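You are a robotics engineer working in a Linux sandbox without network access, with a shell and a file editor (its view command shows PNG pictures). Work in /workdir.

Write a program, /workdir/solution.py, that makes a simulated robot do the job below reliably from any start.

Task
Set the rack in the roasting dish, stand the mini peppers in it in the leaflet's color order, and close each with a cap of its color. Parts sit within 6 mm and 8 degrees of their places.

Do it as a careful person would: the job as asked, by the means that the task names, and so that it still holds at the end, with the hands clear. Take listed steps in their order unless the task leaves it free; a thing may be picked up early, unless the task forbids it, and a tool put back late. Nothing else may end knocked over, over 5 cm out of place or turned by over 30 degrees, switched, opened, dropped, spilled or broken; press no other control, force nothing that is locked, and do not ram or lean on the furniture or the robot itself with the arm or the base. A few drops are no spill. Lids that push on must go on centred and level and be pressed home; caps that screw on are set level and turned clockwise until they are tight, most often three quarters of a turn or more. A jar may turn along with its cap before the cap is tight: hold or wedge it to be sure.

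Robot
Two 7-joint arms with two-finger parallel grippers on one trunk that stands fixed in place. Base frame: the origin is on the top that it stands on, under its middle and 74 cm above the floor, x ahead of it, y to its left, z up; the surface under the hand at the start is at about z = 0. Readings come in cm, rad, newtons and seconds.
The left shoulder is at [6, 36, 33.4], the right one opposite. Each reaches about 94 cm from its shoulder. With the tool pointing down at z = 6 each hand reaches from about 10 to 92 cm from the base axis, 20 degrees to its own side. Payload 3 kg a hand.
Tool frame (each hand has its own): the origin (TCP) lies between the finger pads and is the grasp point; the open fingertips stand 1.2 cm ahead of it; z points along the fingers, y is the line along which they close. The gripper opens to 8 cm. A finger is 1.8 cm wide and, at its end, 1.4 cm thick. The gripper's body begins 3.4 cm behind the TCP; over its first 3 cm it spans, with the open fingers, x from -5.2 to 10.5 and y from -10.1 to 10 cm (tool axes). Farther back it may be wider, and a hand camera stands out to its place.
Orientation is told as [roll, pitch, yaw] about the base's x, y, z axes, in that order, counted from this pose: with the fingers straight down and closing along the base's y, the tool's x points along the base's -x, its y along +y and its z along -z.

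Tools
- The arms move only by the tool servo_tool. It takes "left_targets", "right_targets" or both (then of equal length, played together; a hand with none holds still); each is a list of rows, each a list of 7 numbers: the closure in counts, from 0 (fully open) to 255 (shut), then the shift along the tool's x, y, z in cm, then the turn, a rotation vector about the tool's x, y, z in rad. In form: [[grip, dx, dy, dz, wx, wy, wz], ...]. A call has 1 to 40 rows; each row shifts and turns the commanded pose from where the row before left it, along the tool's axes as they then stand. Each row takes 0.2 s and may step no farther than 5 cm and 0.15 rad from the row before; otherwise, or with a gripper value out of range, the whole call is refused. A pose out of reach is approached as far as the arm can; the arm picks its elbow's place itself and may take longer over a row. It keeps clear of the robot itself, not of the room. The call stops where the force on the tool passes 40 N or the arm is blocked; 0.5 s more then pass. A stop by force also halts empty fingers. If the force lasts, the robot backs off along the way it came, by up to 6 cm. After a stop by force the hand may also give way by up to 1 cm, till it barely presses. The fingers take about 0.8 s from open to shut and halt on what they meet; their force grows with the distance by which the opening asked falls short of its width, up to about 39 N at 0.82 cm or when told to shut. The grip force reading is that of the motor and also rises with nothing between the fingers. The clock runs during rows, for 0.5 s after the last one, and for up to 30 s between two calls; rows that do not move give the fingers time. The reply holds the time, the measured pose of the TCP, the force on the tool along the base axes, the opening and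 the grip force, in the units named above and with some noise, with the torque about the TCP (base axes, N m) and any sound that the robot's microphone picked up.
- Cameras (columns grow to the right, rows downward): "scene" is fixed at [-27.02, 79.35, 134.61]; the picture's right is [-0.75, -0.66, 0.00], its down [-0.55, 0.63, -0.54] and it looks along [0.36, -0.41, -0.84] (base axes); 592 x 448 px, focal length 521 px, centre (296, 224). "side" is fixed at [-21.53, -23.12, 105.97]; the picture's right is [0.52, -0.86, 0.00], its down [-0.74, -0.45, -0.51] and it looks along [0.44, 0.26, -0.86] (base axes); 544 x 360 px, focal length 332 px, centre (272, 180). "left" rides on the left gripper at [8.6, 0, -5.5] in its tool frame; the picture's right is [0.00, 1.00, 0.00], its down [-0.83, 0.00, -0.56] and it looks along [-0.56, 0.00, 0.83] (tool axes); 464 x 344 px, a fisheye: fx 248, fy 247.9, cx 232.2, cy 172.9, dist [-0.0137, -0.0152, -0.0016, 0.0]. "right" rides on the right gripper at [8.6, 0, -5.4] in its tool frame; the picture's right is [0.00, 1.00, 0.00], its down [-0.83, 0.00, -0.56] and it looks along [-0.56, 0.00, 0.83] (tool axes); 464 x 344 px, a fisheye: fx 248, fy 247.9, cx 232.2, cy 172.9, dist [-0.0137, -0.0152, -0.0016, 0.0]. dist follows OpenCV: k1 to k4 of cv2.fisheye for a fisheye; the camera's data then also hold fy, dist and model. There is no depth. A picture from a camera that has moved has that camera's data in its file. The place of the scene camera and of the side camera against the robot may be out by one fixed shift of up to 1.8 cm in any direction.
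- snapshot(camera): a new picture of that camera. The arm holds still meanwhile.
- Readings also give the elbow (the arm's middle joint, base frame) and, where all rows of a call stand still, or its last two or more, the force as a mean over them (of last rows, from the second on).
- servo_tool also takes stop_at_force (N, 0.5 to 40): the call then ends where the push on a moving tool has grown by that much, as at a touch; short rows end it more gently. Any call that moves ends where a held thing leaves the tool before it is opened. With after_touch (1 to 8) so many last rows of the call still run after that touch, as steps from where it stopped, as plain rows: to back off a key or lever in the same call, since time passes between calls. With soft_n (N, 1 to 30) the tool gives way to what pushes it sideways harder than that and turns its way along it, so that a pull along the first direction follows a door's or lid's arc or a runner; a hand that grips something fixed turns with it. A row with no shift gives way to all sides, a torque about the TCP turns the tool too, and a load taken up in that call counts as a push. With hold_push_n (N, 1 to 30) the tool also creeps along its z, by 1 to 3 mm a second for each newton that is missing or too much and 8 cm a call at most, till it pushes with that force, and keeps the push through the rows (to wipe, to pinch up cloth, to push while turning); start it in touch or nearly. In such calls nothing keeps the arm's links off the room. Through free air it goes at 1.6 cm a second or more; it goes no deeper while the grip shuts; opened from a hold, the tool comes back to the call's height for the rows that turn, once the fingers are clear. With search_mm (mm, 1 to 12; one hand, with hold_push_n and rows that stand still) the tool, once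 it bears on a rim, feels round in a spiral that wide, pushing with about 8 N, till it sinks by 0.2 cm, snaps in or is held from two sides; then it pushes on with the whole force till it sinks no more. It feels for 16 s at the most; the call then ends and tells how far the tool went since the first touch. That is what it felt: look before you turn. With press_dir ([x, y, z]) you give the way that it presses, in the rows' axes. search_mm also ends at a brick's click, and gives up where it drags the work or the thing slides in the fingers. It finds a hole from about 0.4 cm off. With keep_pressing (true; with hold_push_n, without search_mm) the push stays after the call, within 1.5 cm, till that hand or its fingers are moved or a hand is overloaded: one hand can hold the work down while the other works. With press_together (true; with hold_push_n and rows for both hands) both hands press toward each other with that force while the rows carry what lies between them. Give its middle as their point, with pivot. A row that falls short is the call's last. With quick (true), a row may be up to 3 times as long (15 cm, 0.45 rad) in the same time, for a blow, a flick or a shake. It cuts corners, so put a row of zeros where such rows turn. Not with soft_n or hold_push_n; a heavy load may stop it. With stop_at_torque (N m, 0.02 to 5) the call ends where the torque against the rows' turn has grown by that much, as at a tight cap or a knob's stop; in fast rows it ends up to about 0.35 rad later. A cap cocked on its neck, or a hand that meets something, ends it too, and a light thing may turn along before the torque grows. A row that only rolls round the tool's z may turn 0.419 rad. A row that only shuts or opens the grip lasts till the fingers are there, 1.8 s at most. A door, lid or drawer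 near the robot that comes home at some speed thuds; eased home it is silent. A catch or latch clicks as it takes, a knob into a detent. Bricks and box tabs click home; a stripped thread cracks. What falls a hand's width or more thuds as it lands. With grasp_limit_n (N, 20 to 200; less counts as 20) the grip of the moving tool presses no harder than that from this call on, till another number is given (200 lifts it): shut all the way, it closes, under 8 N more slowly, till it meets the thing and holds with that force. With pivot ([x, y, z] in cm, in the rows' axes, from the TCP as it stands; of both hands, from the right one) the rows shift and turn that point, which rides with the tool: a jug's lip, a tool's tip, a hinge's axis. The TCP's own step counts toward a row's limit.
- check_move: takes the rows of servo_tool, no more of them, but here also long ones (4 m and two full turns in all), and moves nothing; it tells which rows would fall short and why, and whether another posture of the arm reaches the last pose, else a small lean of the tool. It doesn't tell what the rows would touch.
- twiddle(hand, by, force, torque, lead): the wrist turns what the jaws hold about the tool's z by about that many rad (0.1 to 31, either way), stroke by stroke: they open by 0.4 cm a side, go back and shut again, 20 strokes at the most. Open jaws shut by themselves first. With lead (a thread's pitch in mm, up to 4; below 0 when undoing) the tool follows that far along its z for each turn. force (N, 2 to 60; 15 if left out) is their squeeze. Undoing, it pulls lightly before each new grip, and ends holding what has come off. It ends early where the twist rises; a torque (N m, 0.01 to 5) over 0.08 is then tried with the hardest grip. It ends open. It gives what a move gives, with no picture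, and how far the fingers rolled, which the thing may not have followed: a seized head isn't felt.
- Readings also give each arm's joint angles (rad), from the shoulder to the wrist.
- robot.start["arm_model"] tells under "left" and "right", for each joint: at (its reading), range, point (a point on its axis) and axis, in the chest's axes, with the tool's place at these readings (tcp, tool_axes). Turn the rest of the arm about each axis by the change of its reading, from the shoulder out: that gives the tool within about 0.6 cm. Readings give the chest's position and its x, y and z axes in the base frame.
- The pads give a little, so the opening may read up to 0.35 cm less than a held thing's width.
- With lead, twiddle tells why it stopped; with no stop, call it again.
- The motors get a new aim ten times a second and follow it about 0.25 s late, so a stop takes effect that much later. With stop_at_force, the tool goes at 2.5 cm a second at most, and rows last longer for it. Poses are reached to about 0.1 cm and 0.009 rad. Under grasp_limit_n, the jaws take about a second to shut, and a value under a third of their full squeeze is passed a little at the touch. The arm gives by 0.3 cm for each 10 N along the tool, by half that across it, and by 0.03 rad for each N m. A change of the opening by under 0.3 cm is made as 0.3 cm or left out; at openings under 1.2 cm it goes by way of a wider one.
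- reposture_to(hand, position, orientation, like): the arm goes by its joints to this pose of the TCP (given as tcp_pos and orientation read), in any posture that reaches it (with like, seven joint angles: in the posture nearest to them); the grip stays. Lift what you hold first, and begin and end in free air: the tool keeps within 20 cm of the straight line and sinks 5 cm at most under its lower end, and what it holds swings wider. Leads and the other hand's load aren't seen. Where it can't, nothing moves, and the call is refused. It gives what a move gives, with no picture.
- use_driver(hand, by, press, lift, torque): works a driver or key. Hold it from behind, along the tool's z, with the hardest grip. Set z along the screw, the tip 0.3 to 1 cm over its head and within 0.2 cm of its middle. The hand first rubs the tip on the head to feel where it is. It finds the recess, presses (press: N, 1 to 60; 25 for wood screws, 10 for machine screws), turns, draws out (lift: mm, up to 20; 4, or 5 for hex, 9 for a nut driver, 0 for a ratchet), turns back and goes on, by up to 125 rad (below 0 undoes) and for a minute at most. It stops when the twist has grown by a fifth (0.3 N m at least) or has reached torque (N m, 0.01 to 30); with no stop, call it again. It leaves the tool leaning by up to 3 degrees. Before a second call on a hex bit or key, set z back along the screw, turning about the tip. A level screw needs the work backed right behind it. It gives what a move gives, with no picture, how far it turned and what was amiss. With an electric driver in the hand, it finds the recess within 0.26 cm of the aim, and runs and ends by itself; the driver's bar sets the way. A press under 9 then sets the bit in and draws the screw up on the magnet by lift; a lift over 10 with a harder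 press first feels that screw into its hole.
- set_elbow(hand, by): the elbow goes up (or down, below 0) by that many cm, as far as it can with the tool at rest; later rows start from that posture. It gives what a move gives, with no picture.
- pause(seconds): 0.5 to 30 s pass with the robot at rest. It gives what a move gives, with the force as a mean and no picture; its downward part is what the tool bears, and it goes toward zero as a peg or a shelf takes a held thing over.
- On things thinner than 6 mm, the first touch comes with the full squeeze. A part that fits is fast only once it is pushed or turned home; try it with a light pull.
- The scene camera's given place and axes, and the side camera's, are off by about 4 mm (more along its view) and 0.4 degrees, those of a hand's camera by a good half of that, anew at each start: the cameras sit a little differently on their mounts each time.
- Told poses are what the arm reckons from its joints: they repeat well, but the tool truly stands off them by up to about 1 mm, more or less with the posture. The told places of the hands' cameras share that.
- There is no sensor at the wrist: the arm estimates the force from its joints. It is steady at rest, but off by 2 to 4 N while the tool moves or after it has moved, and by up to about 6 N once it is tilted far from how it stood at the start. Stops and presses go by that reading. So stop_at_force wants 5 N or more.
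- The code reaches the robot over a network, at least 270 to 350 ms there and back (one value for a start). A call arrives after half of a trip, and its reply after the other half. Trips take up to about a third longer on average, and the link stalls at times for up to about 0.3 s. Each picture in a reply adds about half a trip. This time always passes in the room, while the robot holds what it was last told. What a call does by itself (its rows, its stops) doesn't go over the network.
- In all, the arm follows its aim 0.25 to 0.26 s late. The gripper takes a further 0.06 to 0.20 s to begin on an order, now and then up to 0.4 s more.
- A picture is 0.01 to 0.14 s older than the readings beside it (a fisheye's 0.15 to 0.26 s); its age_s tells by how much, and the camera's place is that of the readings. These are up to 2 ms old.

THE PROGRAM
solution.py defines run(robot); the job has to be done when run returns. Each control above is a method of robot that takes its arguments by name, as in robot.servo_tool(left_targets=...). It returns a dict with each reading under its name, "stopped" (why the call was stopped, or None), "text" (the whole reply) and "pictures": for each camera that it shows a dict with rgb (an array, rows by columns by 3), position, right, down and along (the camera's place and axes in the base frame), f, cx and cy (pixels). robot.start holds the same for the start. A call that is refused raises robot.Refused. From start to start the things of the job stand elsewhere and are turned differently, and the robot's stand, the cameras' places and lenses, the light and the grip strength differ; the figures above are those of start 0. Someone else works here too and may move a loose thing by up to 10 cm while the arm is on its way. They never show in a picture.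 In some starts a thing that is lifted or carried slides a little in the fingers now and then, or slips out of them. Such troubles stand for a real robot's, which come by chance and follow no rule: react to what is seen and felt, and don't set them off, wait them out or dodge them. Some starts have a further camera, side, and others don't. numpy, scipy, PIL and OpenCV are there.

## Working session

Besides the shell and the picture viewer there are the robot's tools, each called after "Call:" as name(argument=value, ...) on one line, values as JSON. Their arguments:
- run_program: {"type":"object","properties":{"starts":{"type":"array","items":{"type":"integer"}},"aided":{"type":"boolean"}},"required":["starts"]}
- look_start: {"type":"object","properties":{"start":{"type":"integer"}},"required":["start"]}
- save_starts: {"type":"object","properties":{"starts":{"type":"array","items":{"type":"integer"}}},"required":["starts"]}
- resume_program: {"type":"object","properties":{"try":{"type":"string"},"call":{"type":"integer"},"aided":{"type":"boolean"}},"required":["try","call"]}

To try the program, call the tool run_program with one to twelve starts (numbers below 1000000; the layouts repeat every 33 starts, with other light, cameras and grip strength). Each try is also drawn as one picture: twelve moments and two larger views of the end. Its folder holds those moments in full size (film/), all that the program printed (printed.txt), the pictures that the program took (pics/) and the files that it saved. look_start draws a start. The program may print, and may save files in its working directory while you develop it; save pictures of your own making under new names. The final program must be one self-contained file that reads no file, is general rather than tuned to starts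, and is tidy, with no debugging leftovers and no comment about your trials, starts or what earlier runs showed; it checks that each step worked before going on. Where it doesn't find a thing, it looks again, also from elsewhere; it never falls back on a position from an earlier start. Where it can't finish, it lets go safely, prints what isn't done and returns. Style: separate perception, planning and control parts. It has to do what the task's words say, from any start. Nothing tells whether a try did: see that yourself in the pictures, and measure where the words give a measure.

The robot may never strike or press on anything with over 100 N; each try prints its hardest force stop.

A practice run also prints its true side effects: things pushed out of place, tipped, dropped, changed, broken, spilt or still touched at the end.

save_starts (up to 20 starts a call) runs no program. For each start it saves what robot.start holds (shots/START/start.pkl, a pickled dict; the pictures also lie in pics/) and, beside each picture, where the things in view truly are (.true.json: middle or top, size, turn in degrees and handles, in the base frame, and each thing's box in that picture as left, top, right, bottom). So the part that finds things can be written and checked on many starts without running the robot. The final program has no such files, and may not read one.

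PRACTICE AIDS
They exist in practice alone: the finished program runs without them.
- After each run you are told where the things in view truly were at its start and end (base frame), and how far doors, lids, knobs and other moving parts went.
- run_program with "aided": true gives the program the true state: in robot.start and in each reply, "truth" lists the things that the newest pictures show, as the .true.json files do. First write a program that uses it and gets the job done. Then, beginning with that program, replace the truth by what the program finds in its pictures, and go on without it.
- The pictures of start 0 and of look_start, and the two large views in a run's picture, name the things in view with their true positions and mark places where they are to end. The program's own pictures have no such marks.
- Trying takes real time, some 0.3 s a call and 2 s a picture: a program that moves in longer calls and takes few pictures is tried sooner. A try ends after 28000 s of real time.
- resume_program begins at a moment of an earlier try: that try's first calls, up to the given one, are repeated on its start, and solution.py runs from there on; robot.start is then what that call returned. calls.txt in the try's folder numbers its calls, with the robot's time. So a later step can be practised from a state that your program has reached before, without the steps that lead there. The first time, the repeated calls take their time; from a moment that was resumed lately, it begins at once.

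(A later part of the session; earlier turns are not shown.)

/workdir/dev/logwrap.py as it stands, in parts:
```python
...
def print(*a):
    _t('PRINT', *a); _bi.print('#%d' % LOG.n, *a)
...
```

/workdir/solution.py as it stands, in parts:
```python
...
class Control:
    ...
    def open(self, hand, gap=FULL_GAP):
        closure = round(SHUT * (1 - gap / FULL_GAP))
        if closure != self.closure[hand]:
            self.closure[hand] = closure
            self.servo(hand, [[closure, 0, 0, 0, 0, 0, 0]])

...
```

```bash
cd /workdir; cat src/70_control* src/40_arm*
```

```text
# ----------------------------------------------------------------------------------------------
# Control
# ----------------------------------------------------------------------------------------------

FULL_GAP, SHUT = 8.0, 255


class Control:
    """Moves the arms and the fingers, and checks that they went where they were sent."""

    def __init__(self, robot):
        self.robot = robot
        self.arms = {hand: Arm(robot.start, hand) for hand in HANDS}
        self.state = robot.start
        self.closure = dict.fromkeys(HANDS, 0)

    def tool(self, hand):
        rotation = Rotation.from_euler("xyz", self.state[f"{hand}_orientation"]).as_matrix() @ TOOL_DOWN
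        return pose(self.state[f"{hand}_tcp_pos"], rotation)

    def postures(self):
        return {hand: np.array(self.state[f"{hand}_joint angles"], float) for hand in HANDS}

    def gap(self, hand):
        return self.state[f"{hand}_finger_gap"]

    def stopped_by(self, *reasons):
        return any(reason in (self.state.get("stopped") or "") for reason in reasons)

    def lost_hold(self):
        return self.stopped_by("left the tool")

    def bumped(self):
        return self.stopped_by("passed its limit", "was blocked")

    def picture(self, hand):
        return self.robot.snapshot(camera=hand)["pictures"][hand]

    def servo(self, hand, rows, **options):
        self.state = self.robot.servo_tool(**{f"{hand}_targets": [[float(v) for v in row] for row in rows]}, **options)

    def rows_to(self, hand, goal, step):
        now = self.tool(hand)
        shift = goal[:3, 3] - now[:3, 3]
        spin = Rotation.from_matrix(now[:3, :3].T @ goal[:3, :3]).as_rotvec()
        count = int(np.clip(np.ceil(max(np.linalg.norm(shift) / step, np.linalg.norm(spin) / 0.1)), 1, 38))
        frames = now[:3, :3] @ Rotation.from_rotvec(np.outer(np.arange(count) / count, spin)).as_matrix()
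        return [[self.closure[hand], *(shift / count) @ frame, *spin / count] for frame in frames]

    def slide(self, hand, goal):
        """Move the tool in a straight line through free air."""
        self.servo(hand, self.rows_to(hand, goal, 1.5))

    def lower(self, hand, goal, touch):
        """Move the tool down to the goal, stopping at a touch. Gives how far above it it ended."""
        self.servo(hand, self.rows_to(hand, goal, 0.4), stop_at_force=touch)
        return self.tool(hand)[2, 3] - goal[2, 3]

    def repose(self, hand, q):
        """Go to the posture by the joints. Returns False if the robot refuses that."""
        goal = self.arms[hand].forward(q)[0]
        orientation = Rotation.from_matrix(goal[:3, :3] @ TOOL_DOWN).as_euler("xyz")
        try:
            self.state = self.robot.reposture_to(hand=hand, position=goal[:3, 3].tolist(),
                                                 orientation=orientation.tolist(), like=q.tolist())
        except self.robot.Refused:
            return False
        return True

    def open(self, hand, gap=FULL_GAP):
        closure = round(SHUT * (1 - gap / FULL_GAP))
        if closure != self.closure[hand]:
            self.closure[hand] = closure
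            self.servo(hand, [[closure, 0, 0, 0, 0, 0, 0]])

    def close(self, hand, force):
        self.closure[hand] = SHUT
        self.servo(hand, [[SHUT, 0, 0, 0, 0, 0, 0]], grasp_limit_n=force)
        return self.gap(hand)


# ----------------------------------------------------------------------------------------------
# Planning: the arms and the room as solids
# ----------------------------------------------------------------------------------------------

def balls(points, radius):
    points = np.atleast_2d(np.asarray(points, float))
    return np.c_[points, np.full(len(points), radius)]


def hand_balls(gap):
    """The gripper as balls (x, y, z, radius) in the tool frame, at a given opening."""
    finger = np.vstack([balls(grid((-0.6, 0.0, 0.6), (0.35, 1.15), (0.9, 0.0)), 0.4),
                        balls(grid((-0.5, 0.5), (1.45,), (-1.0,)), 0.55),
                        balls(grid((-0.5, 0.5), (1.95,), (-1.9, -2.9)), 0.7)]) + (0, gap / 2, 0, 0)
    return np.vstack([
        finger, finger * (1, -1, 1, 1),
        balls(grid((-0.9, 0.9), np.linspace(-9.2, 9.2, 13), (-4.6,)), 1.2),
        balls(grid((0.0,), np.linspace(-7.8, 7.8, 7), (-6.6, -9.0)), 2.9),
        balls(grid((-4.6, -3.4), (-1.1, 0.0, 1.1), (-4.7, -6.3, -7.8)), 0.75),
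        balls(grid((9.2,), (-1.0, 0.0, 1.0), (-5.3,)), 0.75),
        balls(grid((9.3,), (-0.6, 0.6), (-6.5,)), 1.9),
        balls([(6.6, 0, -8.0), (4.6, 0, -9.0)], 1.1),
        balls([(0, 5.0, -14.0), (0, 7.6, -13.7), (0, -8.5, -12.0)], 2.4),
        balls([(0, 0, -14.0)], 5.0)])


class Arm:
    """Kinematics of one arm, for arrays of postures."""

    def __init__(self, start, hand):
        model = start["arm_model"][hand]
        chest = pose(start["chest position"], np.array(start["chest axes"], float).T)
        self.limits = np.array(model["range"], float)
        self.points = apply(chest, model["point"])
        self.axes = unit(np.array(model["axis"], float) @ chest[:3, :3].T)
        self.tool = chest @ pose(model["tcp"], np.array(model["tool_axes"], float).T)
        self.tool, self.points, self.axes = self.forward(-np.array(model["at"], float))
        self.shoulder = self.points[0]
        self.bumps = []     # its link balls at each moment when it met something unforeseen

    def forward(self, q):
        """The tool's pose, and each joint's point and axis."""
        q = np.asarray(q, float)
        T, points, axes = pose(np.zeros(q.shape[:-1] + (3,))), [], []
        for joint, (point, axis) in enumerate(zip(self.points, self.axes)):
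            points.append(T[..., :3, :3] @ point + T[..., :3, 3])
            axes.append(T[..., :3, :3] @ axis)
            R = turn(axis, q[..., joint])
            T = T @ pose(point - R @ point, R)
        return T @ self.tool, np.stack(points, -2), np.stack(axes, -2)

    def link_balls(self, q):
        """The arm's links from the shoulder to the wrist as balls, and the tool's pose."""
        tool, points, axes = self.forward(q)
        shoulder, top, elbow, wrist, flange = (points[..., j, :] for j in (0, 2, 3, 4, 6))
        mirror = np.sign(self.axes[4, 2])
        across, bend, fore, side = (mirror * axes[..., j, :] for j in (1, 3, 4, 5))
        along = tool[..., :3, 2]
        spots = [(shoulder + 6.5 * across, 6.4), (shoulder - 6.5 * across, 6.4),
                 (0.58 * shoulder + 0.42 * top, 6.2), (0.28 * shoulder + 0.72 * top, 6.2),
                 (elbow + 5.2 * bend, 6.0), (elbow - 5.2 * bend, 6.0),
                 (wrist - 29 * fore, 6.2), (wrist - 22 * fore + 1.5 * side, 6.0),
                 (wrist - 15 * fore + 6.0 * side, 4.6), (wrist - 8 * fore + 8.0 * side, 4.2),
                 (wrist + 7.0 * side, 6.0), (wrist, 5.4),
                 (flange - 9.0 * along, 5.4), (flange - 14.5 * along, 5.6)]
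        centres = np.stack([centre for centre, _ in spots], -2)
        radii = np.broadcast_to([radius for _, radius in spots], centres.shape[:-1])
        return np.concatenate([centres, radii[..., None]], -1), tool

    def akin(self, q, other, play=1.5):
        """Whether postures put the elbow, the wrist and the tool about where another one does."""
        (links, tools), (other_links, tool) = self.link_balls(q), self.link_balls(other)
        shift = np.linalg.norm(tools[..., :3, 3] - tool[:3, 3], axis=-1)
        angle = np.linalg.norm(tools[..., :3, :3] - tool[:3, :3], axis=(-1, -2)) / np.sqrt(2)
        apart = np.linalg.norm(links - other_links, axis=-1)[..., 4:].max(-1)
        return (apart < 6.0) & (np.hypot(shift, 10 * angle) < play)

    def slack(self, q):
        """How far each posture is from its nearest joint limit; the elbow's counts threefold."""
        room = np.minimum(q - self.limits[:, 0], self.limits[:, 1] - q)
        return np.min(room * (1, 1, 1, 3, 1, 1, 1), -1)

    def postures(self, tools, rolls=36):
        """All postures for each tool pose, the last joint swept: (index of the pose, posture)."""
        S, E, W = self.points[0], self.points[3], self.points[4]
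        a = self.axes
        index = np.repeat(np.arange(len(tools)), rolls)
        q7 = np.tile(np.linspace(*(self.limits[6] + (0.15, -0.15)), rolls), len(tools))
        R7 = turn(a[6], -q7)
        link6 = tools[index] @ np.linalg.inv(self.tool) @ pose(self.points[6] - R7 @ self.points[6], R7)
        reach = S - (link6[:, :3, :3] @ W + link6[:, :3, 3])
        upper, lower = np.linalg.norm(S - E), np.linalg.norm(W - E)
        inner = (upper ** 2 + lower ** 2 - dot(reach, reach)) / (2 * upper * lower)
        q4 = (angle_about(a[3], W - E, S - E) - np.arccos(np.clip(inner, -1, 1))) % (2 * np.pi)
        R4 = turn(a[3], q4)
        back = unit((S - E) @ R4 - (W - E))
        side, toward = link6[:, :3, :3] @ a[5], unit(reach)
        level = toward - dot(toward, side)[:, None] * side
        cosine = dot(back, a[4]) / np.linalg.norm(level, axis=-1)
        solvable = (np.abs(inner) < 1) & (np.abs(cosine) < 1)
        sine = np.sqrt(1 - np.clip(cosine, -1, 1) ** 2)

        def frame(u, v):
            normal = unit(np.cross(u, v))
            return np.stack([np.broadcast_to(u, normal.shape), normal, np.cross(u, normal)], -1)

        found = []
        for wrist_flip in (1, -1):
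            fore = cosine[:, None] * unit(level) + wrist_flip * sine[:, None] * np.cross(side, unit(level))
            link4 = frame(fore, toward) @ np.swapaxes(frame(a[4], back), 1, 2)
            wrist = np.swapaxes(link4, 1, 2) @ link6[:, :3, :3]
            q5 = angle_about(a[4], a[5], wrist @ a[5])
            q6 = angle_about(a[5], a[4], turn(a[4], -q5) @ wrist @ a[4])
            link3 = link4 @ np.swapaxes(R4, 1, 2)
            upper_axis = link3 @ a[2]
            for shoulder_flip in (1, -1):
                q2 = shoulder_flip * np.arccos(np.clip(dot(upper_axis, a[2]), -1, 1))
                q1 = angle_about(a[0], turn(a[1], q2) @ a[2], upper_axis)
                q3 = angle_about(a[2], a[1], turn(a[1], -q2) @ turn(a[0], -q1) @ link3 @ a[1])
                q = np.stack([q1, q2, q3, q4, q5, q6, q7], -1)
                keep = solvable & (self.slack(q) > 0.1)
                found.append((index[keep], q[keep]))
        return tuple(np.concatenate(column) for column in zip(*found))

    def follow(self, q, goals, steps=5):
        """The postures on straight tool paths to the goals, with the least joint motion."""
        q, track = np.array(q, float), []
        for step in range(steps + 1):
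            tool, points, axes = self.forward(q)
            shift = goals[:, :3, 3] - tool[:, :3, 3]
            spin = Rotation.from_matrix(goals[:, :3, :3] @ np.swapaxes(tool[:, :3, :3], 1, 2)).as_rotvec()
            J = np.concatenate([np.cross(axes, tool[:, None, :3, 3] - points) / 30, axes], -1)
            error = np.c_[shift / 30, spin] / max(steps - step, 1)
            gram = np.swapaxes(J, 1, 2) @ J + 1e-4 * np.eye(6)
            q = q + (J @ np.linalg.solve(gram, error[..., None]))[..., 0]
            track.append(q)
        return np.stack(track, 1)
```

```bash
cd /workdir; ls runs/043_start339 runs/044_start339 runs/045_start339; cat runs/043_start339/printed.txt; cat runs/044_start339/printed.txt runs/045_start339/printed.txt | cut -c1-300; sed -n 185,262p runs/043_start339/calls.txt | cut -c1-150
```

```text
runs/043_start339:
calls.txt
film
film.png
pics
printed.txt
solution.py

runs/044_start339:
calls.txt
film
film.png
pics
printed.txt
solution.py

runs/045_start339:
calls.txt
film
film.png
pics
printed.txt
solution.py
Trying again: the orange cap slipped out of the fingers.
Trying again: the orange cap can't be taken as it lies.
Trying again: no cap can be brought to its place.
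Not in place: orange cap 1.
['t: 636.6', 'left_tcp_pos: [44.36, 9.37, 21.18]', 'left_orientation: [0.047, 0.047, -2.756]', 'left_ft_force: [0.3, -0.6, -0.3]', 'left_torque: [0.26, -0.01, -0.05]', 'left_finger_gap: 2.81', 'left_grasp_force: 0.1', 'left_joint angles: [0.023, -0.096, 0.592, 2.529, 0.066, 0.628, -2.194]', 'left_el
[('orange pepper cap', [27.6, 30.3, 7.3]), ('orange pepper cap', [47.6, 4.8, 1.6])]
['t: 634.8', 'left_tcp_pos: [58.19, 24.77, 38.68]', 'left_orientation: [0.229, 0.197, -2.44]', 'left_ft_force: [-0.4, -0.4, 0.5]', 'left_torque: [0.25, 0.12, 0.06]', 'left_finger_gap: 4.39', 'left_grasp_force: 19.0', 'left_joint angles: [-0.384, -0.271, 0.565, 2.269, 0.194, 0.808, -2.388]', 'left_el
[('orange pepper cap', [27.6, 30.3, 7.3]), ('orange pepper cap', [58.2, 24.8, 38.3])]
185 394.1 s reposture_to
186 397.4 s reposture_to
187 397.7 s snapshot
188 399.4 s servo_tool
189 403.8 s servo_tool
190 405.0 s servo_tool
191 407.1 s servo_tool
192 407.4 s snapshot
193 410.4 s reposture_to
194 411.8 s reposture_to
195 413.0 s servo_tool
196 413.4 s snapshot
197 415.4 s servo_tool
198 419.5 s servo_tool
199 421.7 s servo_tool
200 423.8 s servo_tool
201 426.3 s reposture_to
202 428.1 s reposture_to
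203 428.4 s snapshot
204 430.1 s servo_tool
205 434.5 s servo_tool
206 435.7 s servo_tool
207 437.8 s servo_tool
208 438.1 s snapshot
209 441.0 s reposture_to
210 443.2 s reposture_to
211 444.4 s servo_tool
212 444.8 s snapshot
213 446.5 s servo_tool
214 450.3 s servo_tool
215 452.3 s servo_tool
216 454.4 s servo_tool
217 456.8 s reposture_to
218 459.1 s reposture_to
219 461.5 s reposture_to
220 461.9 s snapshot
221 463.7 s servo_tool
222 468.1 s servo_tool
223 469.3 s servo_tool
224 471.3 s servo_tool
225 471.7 s snapshot
226 474.8 s reposture_to
227 476.2 s servo_tool
228 476.6 s snapshot
229 478.8 s servo_tool
230 482.8 s servo_tool
231 485.1 s servo_tool
232 487.6 s servo_tool
233 489.3 s reposture_to
234 491.0 s reposture_to
235 491.3 s snapshot
236 492.9 s servo_tool
237 497.3 s servo_tool
238 498.5 s servo_tool
239 500.6 s servo_tool
240 500.9 s snapshot
241 504.0 s reposture_to
242 506.0 s reposture_to
243 508.7 s reposture_to
244 511.4 s reposture_to
245 512.6 s servo_tool
246 512.9 s snapshot
247 515.0 s servo_tool
248 519.0 s servo_tool
249 521.2 s servo_tool
250 523.2 s servo_tool
251 526.0 s reposture_to
252 528.7 s reposture_to
253 531.3 s reposture_to
254 533.0 s reposture_to
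255 533.3 s snapshot
256 535.2 s servo_tool
257 539.6 s servo_tool
258 540.8 s servo_tool
259 542.8 s servo_tool
260 543.1 s snapshot
261 546.1 s reposture_to
262 548.0 s reposture_to
```

```bash
cd /workdir; cat dev/drop.py; cat dev/build.py; cat dev/heights.py; cat dev/rp.py
```

```text
_hover0 = Job.hover_over
_drops = {}
def _hover(self, stop):
    _hover0(self, stop)
    if not _drops:
        rng = np.random.default_rng(int(abs(self.control.robot.start['right_tcp_pos'][0] * 1000 + self.world.dish[1, 3] * 977)))
        _drops.update(rng=rng, pepper=int(rng.integers(9, 15)), cap=int(rng.integers(1, 8)))
    if self.load and not self.holds_rack() and within(self.world.dish, DISH_HALF, stop.part_pose[:3, 3]):
        name = self.load.part.shape.name
        if _drops.get(name) == len(self.world.undone()):
            del _drops[name]; hand = self.load.hand
            self.slide(hand, pose((*_drops['rng'].uniform(-4, 4, 2), 1.0)) @ self.control.tool(hand))
            print("DROP", self.carried(), np.round(to_local(self.world.dish, self.carried().centre), 1))
            self.control.open(hand); self.control.close(hand, 20); self.check_load()
Job.hover_over = _hover
import sys,glob
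s=''.join(open(f).read() for f in sorted(glob.glob('/workdir/src/*.py'))).rstrip('\n')+'\n'
open('/workdir/dev/sol.py','w').write(s)
if len(sys.argv)>1:
    for f in sys.argv[1:]:
        if f!='final': s+='\n\n'+open(f'/workdir/dev/{f}.py').read()
    open('/workdir/solution.py','w').write(s)
"""how high loads are carried, from traces"""
import re,sys,glob,numpy as np
H=[];T=[]
for pre in sys.argv[1:]:
  for f in sorted(glob.glob(f'/workdir/runs/{pre}_*/trace.txt')):
    held=None
    for l in open(f):
        m=re.match(r'#\d+ t(\d+) c\d+ +(\S+) (.*)',l)
        if not m: continue
        t,k,rest=int(m[1]),m[2],m[3]
        if k=='take': held=[rest.split()[1],[],t]
        elif k in('release','PRINT') and held:
            if held[1]: H.append((held[0],np.array(held[1]),t-held[2]))
            held=None
        elif k=='repos' and held: held[1].append(eval(re.search(r'\[[^]]*\]',rest)[0]))
for s in ('pepper','cap'):
    z=np.array([p[:,2].max() for n,p,_ in H if n==s]);n=[len(p) for k,p,_ in H if k==s]
    print(s,len(z),'top height pct 50/75/90/99',np.percentile(z,[50,75,90,99]).round(0),'moves',np.mean(n).round(2),'time',np.mean([t for k,_,t in H if k==s]).round(1))
"""helpers to replay planning on a logged world"""
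import sys,time;sys.path.insert(0,'/workdir/dev')
from ov import *
np.set_printoptions(precision=2,suppress=True,linewidth=200)
def setup(run,i=None):
    D=getlog(run);i=len(D['log'])-1 if i is None else i
    W=mkworld(worldat(D,i));st=D['log'][i][2]['state']
    for p in W.parts: p.proven=p.score>0.8
    arms={h:S.Arm(D['start'],h) for h in S.HANDS};q={h:np.array(st[h+'_joint angles']) for h in S.HANDS}
    q0={h:np.array(D['start'][h+'_joint angles']) for h in S.HANDS}
    rests={h:S.Space(arms,h,q0,S.world_solids(W)).rest(W.corner) for h in S.HANDS}
    return W,S.Planner(arms,q,rests,{h:[] for h in S.HANDS})
def near(W,x,y): return min(W.parts,key=lambda p:np.linalg.norm(p.centre[:2]-(x,y)))
def picks(W,P,p):
    print(p,p.centre,p.pose[:3,2])
    for h in S.HANDS:
        for g in S.GRIPS[p.shape]:
            ps=[x for x in P.picks(W,h,p,g) if x];b=S.cheapest(ps)
            print('  ',h,g.width,len(ps),b and (round(b.cost,1),b.tool[:3,2],b.tool[:3,1],b.gap))
```

```bash
cd /workdir; python3 - <<'E'
L=[l.split() for l in open('runs/043_start339/calls.txt') if l[0].isdigit()]
t=0;s=''
for l in L[:310]:
    d=float(l[1])-t;t=float(l[1])
    k={'reposture_to':'R','servo_tool':'s','snapshot':'P'}[l[3]]
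    s+=f"{k}{d:.1f} " if k!='P' else f"P#{l[0]}\n"
print(s)
E
ls runs/043_start339/pics | head -5; cat runs/045_start339/solution.py
```

```text
R2.2 P#2
R2.5 P#4
R3.4 P#6
R10.6 R2.6 P#9
R2.3 R1.9 P#12
R2.5 P#14
R2.4 P#16
R2.9 R2.3 R2.8 P#20
R2.5 P#22
R2.8 P#24
R7.3 R2.4 R2.2 P#28
R2.9 P#30
R3.1 R1.9 P#33
R2.6 R2.0 P#36
R3.8 s1.4 P#39
s3.0 s4.0 s1.2 s2.0 P#44
R3.1 P#46
R3.5 P#48
s1.4 s4.7 s1.3 s2.0 P#53
R4.3 R2.3 s1.9 P#57
s2.4 s3.8 s2.2 s2.0 R2.2 R1.8 P#64
s1.6 s4.4 s1.2 s2.1 P#69
R3.9 R2.2 s1.4 P#73
s2.6 s3.8 s2.2 s2.0 R2.3 R2.1 P#80
s1.8 s4.8 s1.2 s2.0 P#85
R5.0 R2.2 R2.2 s1.2 P#90
s2.9 s3.8 s2.2 s2.1 R2.1 R2.3 R2.3 P#98
s1.7 s4.4 s1.2 s2.1 P#103
R6.2 s2.0 P#106
s3.1 s3.9 s2.2 s2.0 R2.3 P#112
s1.7 s4.8 s1.3 s2.0 P#117
R5.8 R1.9 s1.3 P#121
s3.0 s3.9 s2.2 s2.1 R2.4 R2.4 P#128
s1.6 s4.4 s1.2 s2.0 P#133
R5.1 R2.3 s1.2 P#137
s3.1 s4.0 s2.3 s2.0 R2.3 P#143
s1.6 s4.8 s1.2 s2.0 P#148
R6.0 s1.2 P#151
s3.4 s3.8 s2.0 s2.0 R2.5 P#157
s1.7 s5.0 s1.4 s2.1 P#162
R5.6 s1.2 P#165
s3.0 s3.8 s2.0 s2.0 R2.0 P#171
s1.7 s4.8 s1.2 s2.0 P#176
R3.5 R3.3 s1.3 P#180
s2.2 s3.8 s2.2 s2.0 R2.6 R3.3 P#187
s1.7 s4.4 s1.2 s2.1 P#192
R3.0 R1.4 s1.2 P#196
s2.0 s4.1 s2.2 s2.1 R2.5 R1.8 P#203
s1.7 s4.4 s1.2 s2.1 P#208
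R2.9 R2.2 s1.2 P#212
s1.7 s3.8 s2.0 s2.1 R2.4 R2.3 R2.4 P#220
s1.8 s4.4 s1.2 s2.0 P#225
R3.1 s1.4 P#228
s2.2 s4.0 s2.3 s2.5 R1.7 R1.7 P#235
s1.6 s4.4 s1.2 s2.1 P#240
R3.1 R2.0 R2.7 R2.7 s1.2 P#246
s2.1 s4.0 s2.2 s2.0 R2.8 R2.7 R2.6 R1.7 P#255
s1.9 s4.4 s1.2 s2.0 P#260
R3.0 R1.9 R2.1 s1.7 P#265
s2.0 s4.0 s2.2 s2.1 R2.6 R1.9 P#272
s2.0 s4.4 s1.2 s2.1 P#277
R3.5 R2.2 s1.2 P#281
s2.0 s4.1 s2.2 s2.0 R2.7 R2.6 P#288
s2.0 s4.4 s1.2 s2.0 P#293
R3.9 R2.6 R2.5 s1.5 P#298
s2.0 s4.1 s2.0 s2.0 R1.9 R1.9 R1.8 s1.4 R2.4 R2.3 R2.3 P#310

000_left.json
000_left.png
000_right.json
000_right.png
000_scene.json
def run(robot):
    s = robot.start
    print([l for l in s["text"].split("\n") if not l.startswith(("right", "chest"))])
    robot.snapshot(camera="scene"); r = robot.snapshot(camera="left")
    print([(t["name"], t["centre"]) for t in r.get("truth", []) if "orange pepper cap" in t["name"]])
```

```bash
cd /workdir; cat > solution.py <<'E'
def run(robot):
    s = robot.start
    print(s["t"], s["stopped"], s["left_tcp_pos"], s["left_joint angles"], s["right_tcp_pos"], s["right_joint angles"])
E
```

```text
(no output)
```

Call:
resume_program(try="043_start339", call=36)

```text
start 339: the program ran to its end; ended at 73 s after 0 calls; force stops 0; side effects: none; picture: runs/046_start339/film.png
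truly, at the start (base frame, cm): cream roasting dish middle [32.5, 18.3, 1.7], turned -87.0 degrees; steel pepper rack middle [27.9, 57.6, 2.5], turned -93.0 degrees; red mini pepper middle [24.7, -18.5, 3.8], turned -90.0 degrees; red pepper cap middle [57.8, 54.0, 2.1], turned -12.0 degrees; yellow mini pepper middle [35.8, -6.9, 3.8], turned -98.0 degrees; yellow pepper cap middle [42.7, 45.5, 2.9], turned -63.0 degrees; green mini pepper middle [25.7, -26.3, 3.8], turned 84.0 degrees; green pepper cap middle [46.5, 73.1, 2.9], turned -160.0 degrees; orange mini pepper middle [16.0, -17.8, 2.8], turned -97.0 degrees; orange pepper cap middle [52.0, 62.4, 2.9], turned 30.0 degrees; orange mini pepper middle [40.2, -19.3, 2.8], turned 81.0 degrees; orange pepper cap middle [54.8, 44.7, 2.9], turned -121.0 degrees; green mini pepper middle [20.2, -7.8, 3.8], turned 165.0 degrees; green pepper cap middle [46.3, 53.8, 2.9], turned -71.0 degrees; yellow mini pepper middle [32.0, -36.6, 3.8], turned 77.0 degrees; yellow pepper cap middle [55.4, 76.1, 2.3], turned -78.0 degrees
truly, at the end (base frame, cm): cream roasting dish middle [32.5, 18.3, 1.7], turned -87.0 degrees; steel pepper rack middle [27.9, 57.6, 2.5], turned -93.0 degrees; red mini pepper middle [24.7, -18.5, 3.8], turned -90.0 degrees; red pepper cap middle [57.8, 54.0, 2.1], turned -12.0 degrees; yellow mini pepper middle [35.8, -6.9, 3.8], turned -98.0 degrees; yellow pepper cap middle [42.7, 45.5, 2.9], turned -63.0 degrees; green mini pepper middle [25.7, -26.3, 3.8], turned 84.0 degrees; green pepper cap middle [46.5, 73.1, 2.9], turned -160.0 degrees; orange mini pepper middle [16.0, -17.8, 2.8], turned -97.0 degrees; orange pepper cap middle [52.0, 62.4, 2.9], turned 30.0 degrees; orange mini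 pepper middle [40.2, -19.3, 2.8], turned 81.0 degrees; orange pepper cap middle [54.8, 44.7, 2.9], turned -121.0 degrees; green mini pepper middle [20.2, -7.8, 3.8], turned 165.0 degrees; green pepper cap middle [46.3, 53.8, 2.9], turned -71.0 degrees; yellow mini pepper middle [32.0, -36.6, 3.8], turned 77.0 degrees; yellow pepper cap middle [55.4, 76.1, 2.3], turned -78.0 degrees
72.3 None [45.34, 56.46, 23.65] [0.087, -0.147, -0.571, 2.457, -0.077, 0.911, 0.276] [41.99, -40.64, 43.37] [-0.038, -0.625, -0.07, 2.398, -0.044, 1.37, -0.086]
```

Call:
resume_program(try="043_start339", call=232)

```text
start 339: the program ran to its end; ended at 486 s after 0 calls; force stops 1, the hardest at 40 N; side effects: minicap1 is still touched; picture: runs/047_start339/film.png
truly, at the start (base frame, cm): cream roasting dish middle [32.5, 18.3, 1.7], turned -87.0 degrees; steel pepper rack middle [27.9, 57.6, 2.5], turned -93.0 degrees; red mini pepper middle [24.7, -18.5, 3.8], turned -90.0 degrees; red pepper cap middle [57.8, 54.0, 2.1], turned -12.0 degrees; yellow mini pepper middle [35.8, -6.9, 3.8], turned -98.0 degrees; yellow pepper cap middle [42.7, 45.5, 2.9], turned -63.0 degrees; green mini pepper middle [25.7, -26.3, 3.8], turned 84.0 degrees; green pepper cap middle [46.5, 73.1, 2.9], turned -160.0 degrees; orange mini pepper middle [16.0, -17.8, 2.8], turned -97.0 degrees; orange pepper cap middle [52.0, 62.4, 2.9], turned 30.0 degrees; orange mini pepper middle [40.2, -19.3, 2.8], turned 81.0 degrees; orange pepper cap middle [54.8, 44.7, 2.9], turned -121.0 degrees; green mini pepper middle [20.2, -7.8, 3.8], turned 165.0 degrees; green pepper cap middle [46.3, 53.8, 2.9], turned -71.0 degrees; yellow mini pepper middle [32.0, -36.6, 3.8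], turned 77.0 degrees; yellow pepper cap middle [55.4, 76.1, 2.3], turned -78.0 degrees
truly, at the end (base frame, cm): cream roasting dish middle [32.5, 18.3, 1.7], turned -87.0 degrees; steel pepper rack middle [32.4, 18.3, 2.9], turned -87.0 degrees; red mini pepper middle [28.5, 6.2, 3.2], turned -73.0 degrees; red pepper cap middle [35.8, 30.4, 7.3], turned -168.0 degrees; yellow mini pepper middle [28.4, 14.1, 3.2], turned -88.0 degrees; yellow pepper cap middle [42.6, 45.6, 11.9], turned -63.0 degrees; green mini pepper middle [27.8, 22.2, 3.2], turned 1.0 degrees; green pepper cap middle [46.5, 73.1, 2.9], turned -160.0 degrees; orange mini pepper middle [27.6, 30.3, 3.2], turned -141.0 degrees; orange pepper cap middle [27.6, 30.3, 7.3], turned -95.0 degrees; orange mini pepper middle [37.2, 6.4, 3.2], turned 157.0 degrees; orange pepper cap middle [54.8, 44.7, 2.9], turned -121.0 degrees; green mini pepper middle [37.1, 14.3, 3.2], turned -153.0 degrees; green pepper cap middle [27.7, 22.2, 7.3], turned 168.0 degrees; yellow mini pepper middle [36.5, 22.5, 3.2], turned 120.0 degrees; yellow pepper cap middle [55.4, 76.1, 2.3], turned -78.0 degrees
486.0 None [42.61, 45.58, 11.8] [-0.365, 0.03, 0.091, 2.658, 0.108, 0.661, -3.025] [41.98, -40.77, 43.39] [-0.038, -0.625, -0.072, 2.4, -0.044, 1.367, -0.087]
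```

```bash
cd /workdir; cp /tmp/final_v2.py solution.py; cat runs/046*/printed.txt runs/047*/printed.txt
```

```text
72.3 None [45.34, 56.46, 23.65] [0.087, -0.147, -0.571, 2.457, -0.077, 0.911, 0.276] [41.99, -40.64, 43.37] [-0.038, -0.625, -0.07, 2.398, -0.044, 1.37, -0.086]
486.0 None [42.61, 45.58, 11.8] [-0.365, 0.03, 0.091, 2.658, 0.108, 0.661, -3.025] [41.98, -40.77, 43.39] [-0.038, -0.625, -0.072, 2.4, -0.044, 1.367, -0.087]
```

```bash
cd /workdir; cat > solution.py <<'E'
def run(robot):
    s = robot.start
    print(s["t"], s["stopped"], s["left_tcp_pos"], s["left_joint angles"], s["left_ft_force"], s["right_tcp_pos"], s["right_joint angles"], s["right_ft_force"])
E
```

```text
(no output)
```

Call:
resume_program(try="043_start339", call=161)

```text
start 339: the program ran to its end; ended at 341 s after 0 calls; force stops 1, the hardest at 40 N; side effects: none; picture: runs/048_start339/film.png
truly, at the start (base frame, cm): cream roasting dish middle [32.5, 18.3, 1.7], turned -87.0 degrees; steel pepper rack middle [27.9, 57.6, 2.5], turned -93.0 degrees; red mini pepper middle [24.7, -18.5, 3.8], turned -90.0 degrees; red pepper cap middle [57.8, 54.0, 2.1], turned -12.0 degrees; yellow mini pepper middle [35.8, -6.9, 3.8], turned -98.0 degrees; yellow pepper cap middle [42.7, 45.5, 2.9], turned -63.0 degrees; green mini pepper middle [25.7, -26.3, 3.8], turned 84.0 degrees; green pepper cap middle [46.5, 73.1, 2.9], turned -160.0 degrees; orange mini pepper middle [16.0, -17.8, 2.8], turned -97.0 degrees; orange pepper cap middle [52.0, 62.4, 2.9], turned 30.0 degrees; orange mini pepper middle [40.2, -19.3, 2.8], turned 81.0 degrees; orange pepper cap middle [54.8, 44.7, 2.9], turned -121.0 degrees; green mini pepper middle [20.2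, -7.8, 3.8], turned 165.0 degrees; green pepper cap middle [46.3, 53.8, 2.9], turned -71.0 degrees; yellow mini pepper middle [32.0, -36.6, 3.8], turned 77.0 degrees; yellow pepper cap middle [55.4, 76.1, 2.3], turned -78.0 degrees
truly, at the end (base frame, cm): cream roasting dish middle [32.5, 18.3, 1.7], turned -87.0 degrees; steel pepper rack middle [32.4, 18.3, 2.9], turned -87.0 degrees; red mini pepper middle [25.2, -18.4, 3.8], turned -94.0 degrees; red pepper cap middle [57.8, 54.0, 2.1], turned -12.0 degrees; yellow mini pepper middle [28.4, 14.0, 3.2], turned -88.0 degrees; yellow pepper cap middle [42.7, 45.5, 2.9], turned -63.0 degrees; green mini pepper middle [27.8, 22.2, 3.2], turned 1.0 degrees; green pepper cap middle [46.5, 73.1, 2.9], turned -160.0 degrees; orange mini pepper middle [27.6, 30.3, 3.2], turned -141.0 degrees; orange pepper cap middle [52.0, 62.4, 2.9], turned 30.0 degrees; orange mini pepper middle [40.2, -19.3, 2.8], turned 81.0 degrees; orange pepper cap middle [54.8, 44.7, 2.9], turned -121.0 degrees; green mini pepper middle [36.9, 14.3, 3.2], turned -159.0 degrees; green pepper cap middle [46.3, 53.8, 2.9], turned -71.0 degrees; yellow mini pepper middle [36.5, 22.5, 3.2], turned 120.0 degrees; yellow pepper cap middle [55.4, 76.1, 2.3], turned -78.0 degrees
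340.5 None [42.03, 61.02, 43.38] [-0.068, -0.433, -0.456, 2.204, -0.187, 1.337, -0.442] [-0.1, -0.5, 0.0] [36.8, 14.46, 13.6] [1.028, 0.419, 0.021, 2.032, -0.204, 0.74, -1.203] [-0.5, -0.3, -1.0]
```

```bash
cd /workdir; cp solution.py /tmp/probe.py; cp /tmp/final_v2.py solution.py; cat runs/048*/printed.txt
```

```text
340.5 None [42.03, 61.02, 43.38] [-0.068, -0.433, -0.456, 2.204, -0.187, 1.337, -0.442] [-0.1, -0.5, 0.0] [36.8, 14.46, 13.6] [1.028, 0.419, 0.021, 2.032, -0.204, 0.74, -1.203] [-0.5, -0.3, -1.0]
```

```bash
cd /workdir; cp /tmp/probe.py solution.py; sed -n 93,101p runs/043_start339/calls.txt; sed -n 158,164p runs/043_start339/calls.txt
```

```text
93 191.4 s servo_tool
94 193.5 s servo_tool
95 195.6 s reposture_to
96 197.9 s reposture_to
97 200.2 s reposture_to
98 200.6 s snapshot
99 202.3 s servo_tool
100 206.7 s servo_tool
101 207.9 s servo_tool
158 333.8 s servo_tool
159 338.8 s servo_tool
160 340.2 s servo_tool
161 342.3 s servo_tool
162 342.6 s snapshot
163 348.2 s reposture_to
164 349.4 s servo_tool
```

Call:
resume_program(try="043_start339", call=95)

```text
start 339: the program ran to its end; ended at 197 s after 0 calls; force stops 0; side effects: mini7 is still touched; picture: runs/049_start339/film.png
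truly, at the start (base frame, cm): cream roasting dish middle [32.5, 18.3, 1.7], turned -87.0 degrees; steel pepper rack middle [27.9, 57.6, 2.5], turned -93.0 degrees; red mini pepper middle [24.7, -18.5, 3.8], turned -90.0 degrees; red pepper cap middle [57.8, 54.0, 2.1], turned -12.0 degrees; yellow mini pepper middle [35.8, -6.9, 3.8], turned -98.0 degrees; yellow pepper cap middle [42.7, 45.5, 2.9], turned -63.0 degrees; green mini pepper middle [25.7, -26.3, 3.8], turned 84.0 degrees; green pepper cap middle [46.5, 73.1, 2.9], turned -160.0 degrees; orange mini pepper middle [16.0, -17.8, 2.8], turned -97.0 degrees; orange pepper cap middle [52.0, 62.4, 2.9], turned 30.0 degrees; orange mini pepper middle [40.2, -19.3, 2.8], turned 81.0 degrees; orange pepper cap middle [54.8, 44.7, 2.9], turned -121.0 degrees; green mini pepper middle [20.2, -7.8, 3.8], turned 165.0 degrees; green pepper cap middle [46.3, 53.8, 2.9], turned -71.0 degrees; yellow mini pepper middle [32.0, -36.6, 3.8], turned 77.0 degrees; yellow pepper cap middle [55.4, 76.1, 2.3], turned -78.0 degrees
truly, at the end (base frame, cm): cream roasting dish middle [32.5, 18.3, 1.7], turned -87.0 degrees; steel pepper rack middle [28.0, 57.7, 2.5], turned -93.0 degrees; red mini pepper middle [24.7, -18.5, 3.8], turned -90.0 degrees; red pepper cap middle [57.8, 54.0, 2.1], turned -12.0 degrees; yellow mini pepper middle [35.8, -6.9, 3.8], turned -98.0 degrees; yellow pepper cap middle [42.7, 45.5, 2.9], turned -63.0 degrees; green mini pepper middle [27.8, 22.2, 3.2], turned 1.0 degrees; green pepper cap middle [46.5, 73.1, 2.9], turned -160.0 degrees; orange mini pepper middle [27.6, 30.2, 3.2], turned -141.0 degrees; orange pepper cap middle [52.0, 62.4, 2.9], turned 30.0 degrees; orange mini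 pepper middle [40.2, -19.3, 2.8], turned 81.0 degrees; orange pepper cap middle [54.8, 44.7, 2.9], turned -121.0 degrees; green mini pepper middle [20.2, -7.8, 3.8], turned 165.0 degrees; green pepper cap middle [46.3, 53.8, 2.9], turned -71.0 degrees; yellow mini pepper middle [32.0, -36.6, 3.8], turned 77.0 degrees; yellow pepper cap middle [55.4, 76.1, 2.3], turned -78.0 degrees
196.9 None [43.01, -9.52, 15.21] [0.871, 0.351, 0.04, 2.112, -0.276, 0.651, -1.847] [-1.5, -0.2, -1.4] [42.0, -40.76, 43.42] [-0.04, -0.627, -0.072, 2.4, -0.042, 1.365, -0.091] [-0.1, -1.8, 0.4]
```

```bash
cd /workdir; cp /tmp/final_v2.py solution.py; cat runs/049*/printed.txt
```

```text
196.9 None [43.01, -9.52, 15.21] [0.871, 0.351, 0.04, 2.112, -0.276, 0.651, -1.847] [-1.5, -0.2, -1.4] [42.0, -40.76, 43.42] [-0.04, -0.627, -0.072, 2.4, -0.042, 1.365, -0.091] [-0.1, -1.8, 0.4]
```

```bash
cd /workdir; cp /tmp/probe.py solution.py
```

```text
(no output)
```

Call:
resume_program(try="043_start339", call=159)

```text
start 339: the program ran to its end; ended at 341 s after 0 calls; force stops 0; side effects: mini5 is still touched; picture: runs/050_start339/film.png
truly, at the start (base frame, cm): cream roasting dish middle [32.5, 18.3, 1.7], turned -87.0 degrees; steel pepper rack middle [27.9, 57.6, 2.5], turned -93.0 degrees; red mini pepper middle [24.7, -18.5, 3.8], turned -90.0 degrees; red pepper cap middle [57.8, 54.0, 2.1], turned -12.0 degrees; yellow mini pepper middle [35.8, -6.9, 3.8], turned -98.0 degrees; yellow pepper cap middle [42.7, 45.5, 2.9], turned -63.0 degrees; green mini pepper middle [25.7, -26.3, 3.8], turned 84.0 degrees; green pepper cap middle [46.5, 73.1, 2.9], turned -160.0 degrees; orange mini pepper middle [16.0, -17.8, 2.8], turned -97.0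 degrees; orange pepper cap middle [52.0, 62.4, 2.9], turned 30.0 degrees; orange mini pepper middle [40.2, -19.3, 2.8], turned 81.0 degrees; orange pepper cap middle [54.8, 44.7, 2.9], turned -121.0 degrees; green mini pepper middle [20.2, -7.8, 3.8], turned 165.0 degrees; green pepper cap middle [46.3, 53.8, 2.9], turned -71.0 degrees; yellow mini pepper middle [32.0, -36.6, 3.8], turned 77.0 degrees; yellow pepper cap middle [55.4, 76.1, 2.3], turned -78.0 degrees
truly, at the end (base frame, cm): cream roasting dish middle [32.5, 18.3, 1.7], turned -87.0 degrees; steel pepper rack middle [28.0, 57.7, 2.5], turned -93.0 degrees; red mini pepper middle [28.5, 6.1, 3.2], turned -73.0 degrees; red pepper cap middle [57.8, 54.0, 2.1], turned -12.0 degrees; yellow mini pepper middle [28.4, 14.0, 3.2], turned -88.0 degrees; yellow pepper cap middle [42.7, 45.5, 2.9], turned -63.0 degrees; green mini pepper middle [27.8, 22.2, 3.2], turned 1.0 degrees; green pepper cap middle [46.5, 73.1, 2.9], turned -160.0 degrees; orange mini pepper middle [27.6, 30.2, 3.2], turned -141.0 degrees; orange pepper cap middle [52.0, 62.4, 2.9], turned 30.0 degrees; orange mini pepper middle [40.2, -19.3, 2.8], turned 81.0 degrees; orange pepper cap middle [54.8, 44.7, 2.9], turned -121.0 degrees; green mini pepper middle [37.0, 14.3, 3.2], turned -160.0 degrees; green pepper cap middle [46.3, 53.8, 2.9], turned -71.0 degrees; yellow mini pepper middle [36.5, 22.6, 3.2], turned 120.0 degrees; yellow pepper cap middle [55.4, 76.1, 2.3], turned -78.0 degrees
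340.7 None [42.1, 60.91, 43.34] [-0.063, -0.435, -0.457, 2.206, -0.19, 1.335, -0.438] [-0.5, 0.8, -0.3] [36.85, 14.46, 4.69] [1.044, 0.604, -0.005, 2.011, -0.236, 0.571, -1.157] [-0.8, 0.5, 0.3]
```

```bash
cd /workdir; cp /tmp/final_v2.py solution.py; cat runs/050*/printed.txt
```

```text
340.7 None [42.1, 60.91, 43.34] [-0.063, -0.435, -0.457, 2.206, -0.19, 1.335, -0.438] [-0.5, 0.8, -0.3] [36.85, 14.46, 4.69] [1.044, 0.604, -0.005, 2.011, -0.236, 0.571, -1.157] [-0.8, 0.5, 0.3]
```

```bash
cd /workdir; cp /tmp/probe.py solution.py; sed -n 37,54p runs/043_start339/calls.txt
```

```text
37 76.1 s reposture_to
38 77.5 s servo_tool
39 77.8 s snapshot
40 80.8 s servo_tool
41 84.8 s servo_tool
42 86.0 s servo_tool
43 88.0 s servo_tool
44 88.3 s snapshot
45 91.4 s reposture_to
46 91.7 s snapshot
47 95.2 s reposture_to
48 95.5 s snapshot
49 96.9 s servo_tool
50 101.6 s servo_tool
51 102.9 s servo_tool
52 104.9 s servo_tool
53 105.2 s snapshot
54 109.5 s reposture_to
```

Call:
resume_program(try="043_start339", call=53)

```text
start 339: the program ran to its end; ended at 105 s after 0 calls; force stops 1, the hardest at 40 N; side effects: none; picture: runs/051_start339/film.png
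truly, at the start (base frame, cm): cream roasting dish middle [32.5, 18.3, 1.7], turned -87.0 degrees; steel pepper rack middle [27.9, 57.6, 2.5], turned -93.0 degrees; red mini pepper middle [24.7, -18.5, 3.8], turned -90.0 degrees; red pepper cap middle [57.8, 54.0, 2.1], turned -12.0 degrees; yellow mini pepper middle [35.8, -6.9, 3.8], turned -98.0 degrees; yellow pepper cap middle [42.7, 45.5, 2.9], turned -63.0 degrees; green mini pepper middle [25.7, -26.3, 3.8], turned 84.0 degrees; green pepper cap middle [46.5, 73.1, 2.9], turned -160.0 degrees; orange mini pepper middle [16.0, -17.8, 2.8], turned -97.0 degrees; orange pepper cap middle [52.0, 62.4, 2.9], turned 30.0 degrees; orange mini pepper middle [40.2, -19.3, 2.8], turned 81.0 degrees; orange pepper cap middle [54.8, 44.7, 2.9], turned -121.0 degrees; green mini pepper middle [20.2, -7.8, 3.8], turned 165.0 degrees; green pepper cap middle [46.3, 53.8, 2.9], turned -71.0 degrees; yellow mini pepper middle [32.0, -36.6, 3.8], turned 77.0 degrees; yellow pepper cap middle [55.4, 76.1, 2.3], turned -78.0 degrees
truly, at the end (base frame, cm): cream roasting dish middle [32.5, 18.3, 1.7], turned -87.0 degrees; steel pepper rack middle [32.5, 18.3, 2.9], turned -87.0 degrees; red mini pepper middle [24.7, -18.5, 3.8], turned -90.0 degrees; red pepper cap middle [57.8, 54.0, 2.1], turned -12.0 degrees; yellow mini pepper middle [35.8, -6.9, 3.8], turned -98.0 degrees; yellow pepper cap middle [42.7, 45.5, 2.9], turned -63.0 degrees; green mini pepper middle [25.7, -26.3, 3.8], turned 84.0 degrees; green pepper cap middle [46.5, 73.1, 2.9], turned -160.0 degrees; orange mini pepper middle [16.0, -17.8, 2.8], turned -97.0 degrees; orange pepper cap middle [52.0, 62.4, 2.9], turned 30.0 degrees; orange mini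 pepper middle [40.2, -19.3, 2.8], turned 81.0 degrees; orange pepper cap middle [54.8, 44.7, 2.9], turned -121.0 degrees; green mini pepper middle [20.2, -7.8, 3.8], turned 165.0 degrees; green pepper cap middle [46.3, 53.8, 2.9], turned -71.0 degrees; yellow mini pepper middle [32.0, -36.6, 3.8], turned 77.0 degrees; yellow pepper cap middle [55.4, 76.1, 2.3], turned -78.0 degrees
105.2 None [32.48, 18.29, 13.74] [0.017, -0.251, 0.606, 2.878, 0.414, 0.646, 0.297] [0.6, 0.8, -1.6] [32.44, -2.26, 27.34] [0.618, -0.391, 0.258, 2.702, 0.569, 0.625, -1.134] [-0.6, -1.7, 0.5]
```

```bash
cd /workdir; cp /tmp/final_v2.py solution.py; cat runs/051*/printed.txt; cat runs/050*/calls.txt | sed -n 36,56p
```

```text
105.2 None [32.48, 18.29, 13.74] [0.017, -0.251, 0.606, 2.878, 0.414, 0.646, 0.297] [0.6, 0.8, -1.6] [32.44, -2.26, 27.34] [0.618, -0.391, 0.258, 2.702, 0.569, 0.625, -1.134] [-0.6, -1.7, 0.5]
36 72.3 s snapshot
37 76.1 s reposture_to
38 77.5 s servo_tool
39 77.8 s snapshot
40 80.8 s servo_tool
41 84.8 s servo_tool
42 86.0 s servo_tool
43 88.0 s servo_tool
44 88.3 s snapshot
45 91.4 s reposture_to
46 91.7 s snapshot
47 95.2 s reposture_to
48 95.5 s snapshot
49 96.9 s servo_tool
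50 101.6 s servo_tool
51 102.9 s servo_tool
52 104.9 s servo_tool
53 105.2 s snapshot
54 109.5 s reposture_to
55 111.8 s reposture_to
56 113.7 s servo_tool
```

```bash
cd /workdir; cat > solution.py <<'E'
def run(robot):
    print([l for l in robot.start["text"].split("\n") if not l.startswith(("right", "chest"))])
E
```

```text
(no output)
```

Call:
resume_program(try="043_start339", call=42)

```text
start 339: the program ran to its end; ended at 86 s after 0 calls; force stops 0; side effects: roaster rack is still touched; picture: runs/052_start339/film.png
truly, at the start (base frame, cm): cream roasting dish middle [32.5, 18.3, 1.7], turned -87.0 degrees; steel pepper rack middle [27.9, 57.6, 2.5], turned -93.0 degrees; red mini pepper middle [24.7, -18.5, 3.8], turned -90.0 degrees; red pepper cap middle [57.8, 54.0, 2.1], turned -12.0 degrees; yellow mini pepper middle [35.8, -6.9, 3.8], turned -98.0 degrees; yellow pepper cap middle [42.7, 45.5, 2.9], turned -63.0 degrees; green mini pepper middle [25.7, -26.3, 3.8], turned 84.0 degrees; green pepper cap middle [46.5, 73.1, 2.9], turned -160.0 degrees; orange mini pepper middle [16.0, -17.8, 2.8], turned -97.0 degrees; orange pepper cap middle [52.0, 62.4, 2.9], turned 30.0 degrees; orange mini pepper middle [40.2, -19.3, 2.8], turned 81.0 degrees; orange pepper cap middle [54.8, 44.7, 2.9], turned -121.0 degrees; green mini pepper middle [20.2, -7.8, 3.8], turned 165.0 degrees; green pepper cap middle [46.3, 53.8, 2.9], turned -71.0 degrees; yellow mini pepper middle [32.0, -36.6, 3.8], turned 77.0 degrees; yellow pepper cap middle [55.4, 76.1, 2.3], turned -78.0 degrees
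truly, at the end (base frame, cm): cream roasting dish middle [32.5, 18.3, 1.7], turned -87.0 degrees; steel pepper rack middle [27.9, 57.6, 2.5], turned -93.0 degrees; red mini pepper middle [24.7, -18.5, 3.8], turned -90.0 degrees; red pepper cap middle [57.8, 54.0, 2.1], turned -12.0 degrees; yellow mini pepper middle [35.8, -6.9, 3.8], turned -98.0 degrees; yellow pepper cap middle [42.7, 45.5, 2.9], turned -63.0 degrees; green mini pepper middle [25.7, -26.3, 3.8], turned 84.0 degrees; green pepper cap middle [46.5, 73.1, 2.9], turned -160.0 degrees; orange mini pepper middle [16.0, -17.8, 2.8], turned -97.0 degrees; orange pepper cap middle [52.0, 62.4, 2.9], turned 30.0 degrees; orange mini pepper middle [40.2, -19.3, 2.8], turned 81.0 degrees; orange pepper cap middle [54.8, 44.7, 2.9], turned -121.0 degrees; green mini pepper middle [20.2, -7.8, 3.8], turned 165.0 degrees; green pepper cap middle [46.3, 53.8, 2.9], turned -71.0 degrees; yellow mini pepper middle [32.0, -36.6, 3.8], turned 77.0 degrees; yellow pepper cap middle [55.4, 76.1, 2.3], turned -78.0 degrees
['t: 86.0', 'left_tcp_pos: [27.86, 57.65, 4.36]', 'left_orientation: [0.0, 0.176, -0.054]', 'left_ft_force: [0.7, 0.6, 1.8]', 'left_mean force: [0.98, 0.7, 1.88]', 'left_torque: [0.18, 0.09, -0.03]', 'left_finger_gap: 1.76', 'left_grasp_force: 39.0', 'left_joint angles: [-0.304, 0.164, -0.449, 2.896, -0.251, 0.227, -0.555]', 'left_elbow: [16.79, 43.1, 63.4]', "left joints allow a turn about the tool's z of: [3.316, -3.665]"]
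```

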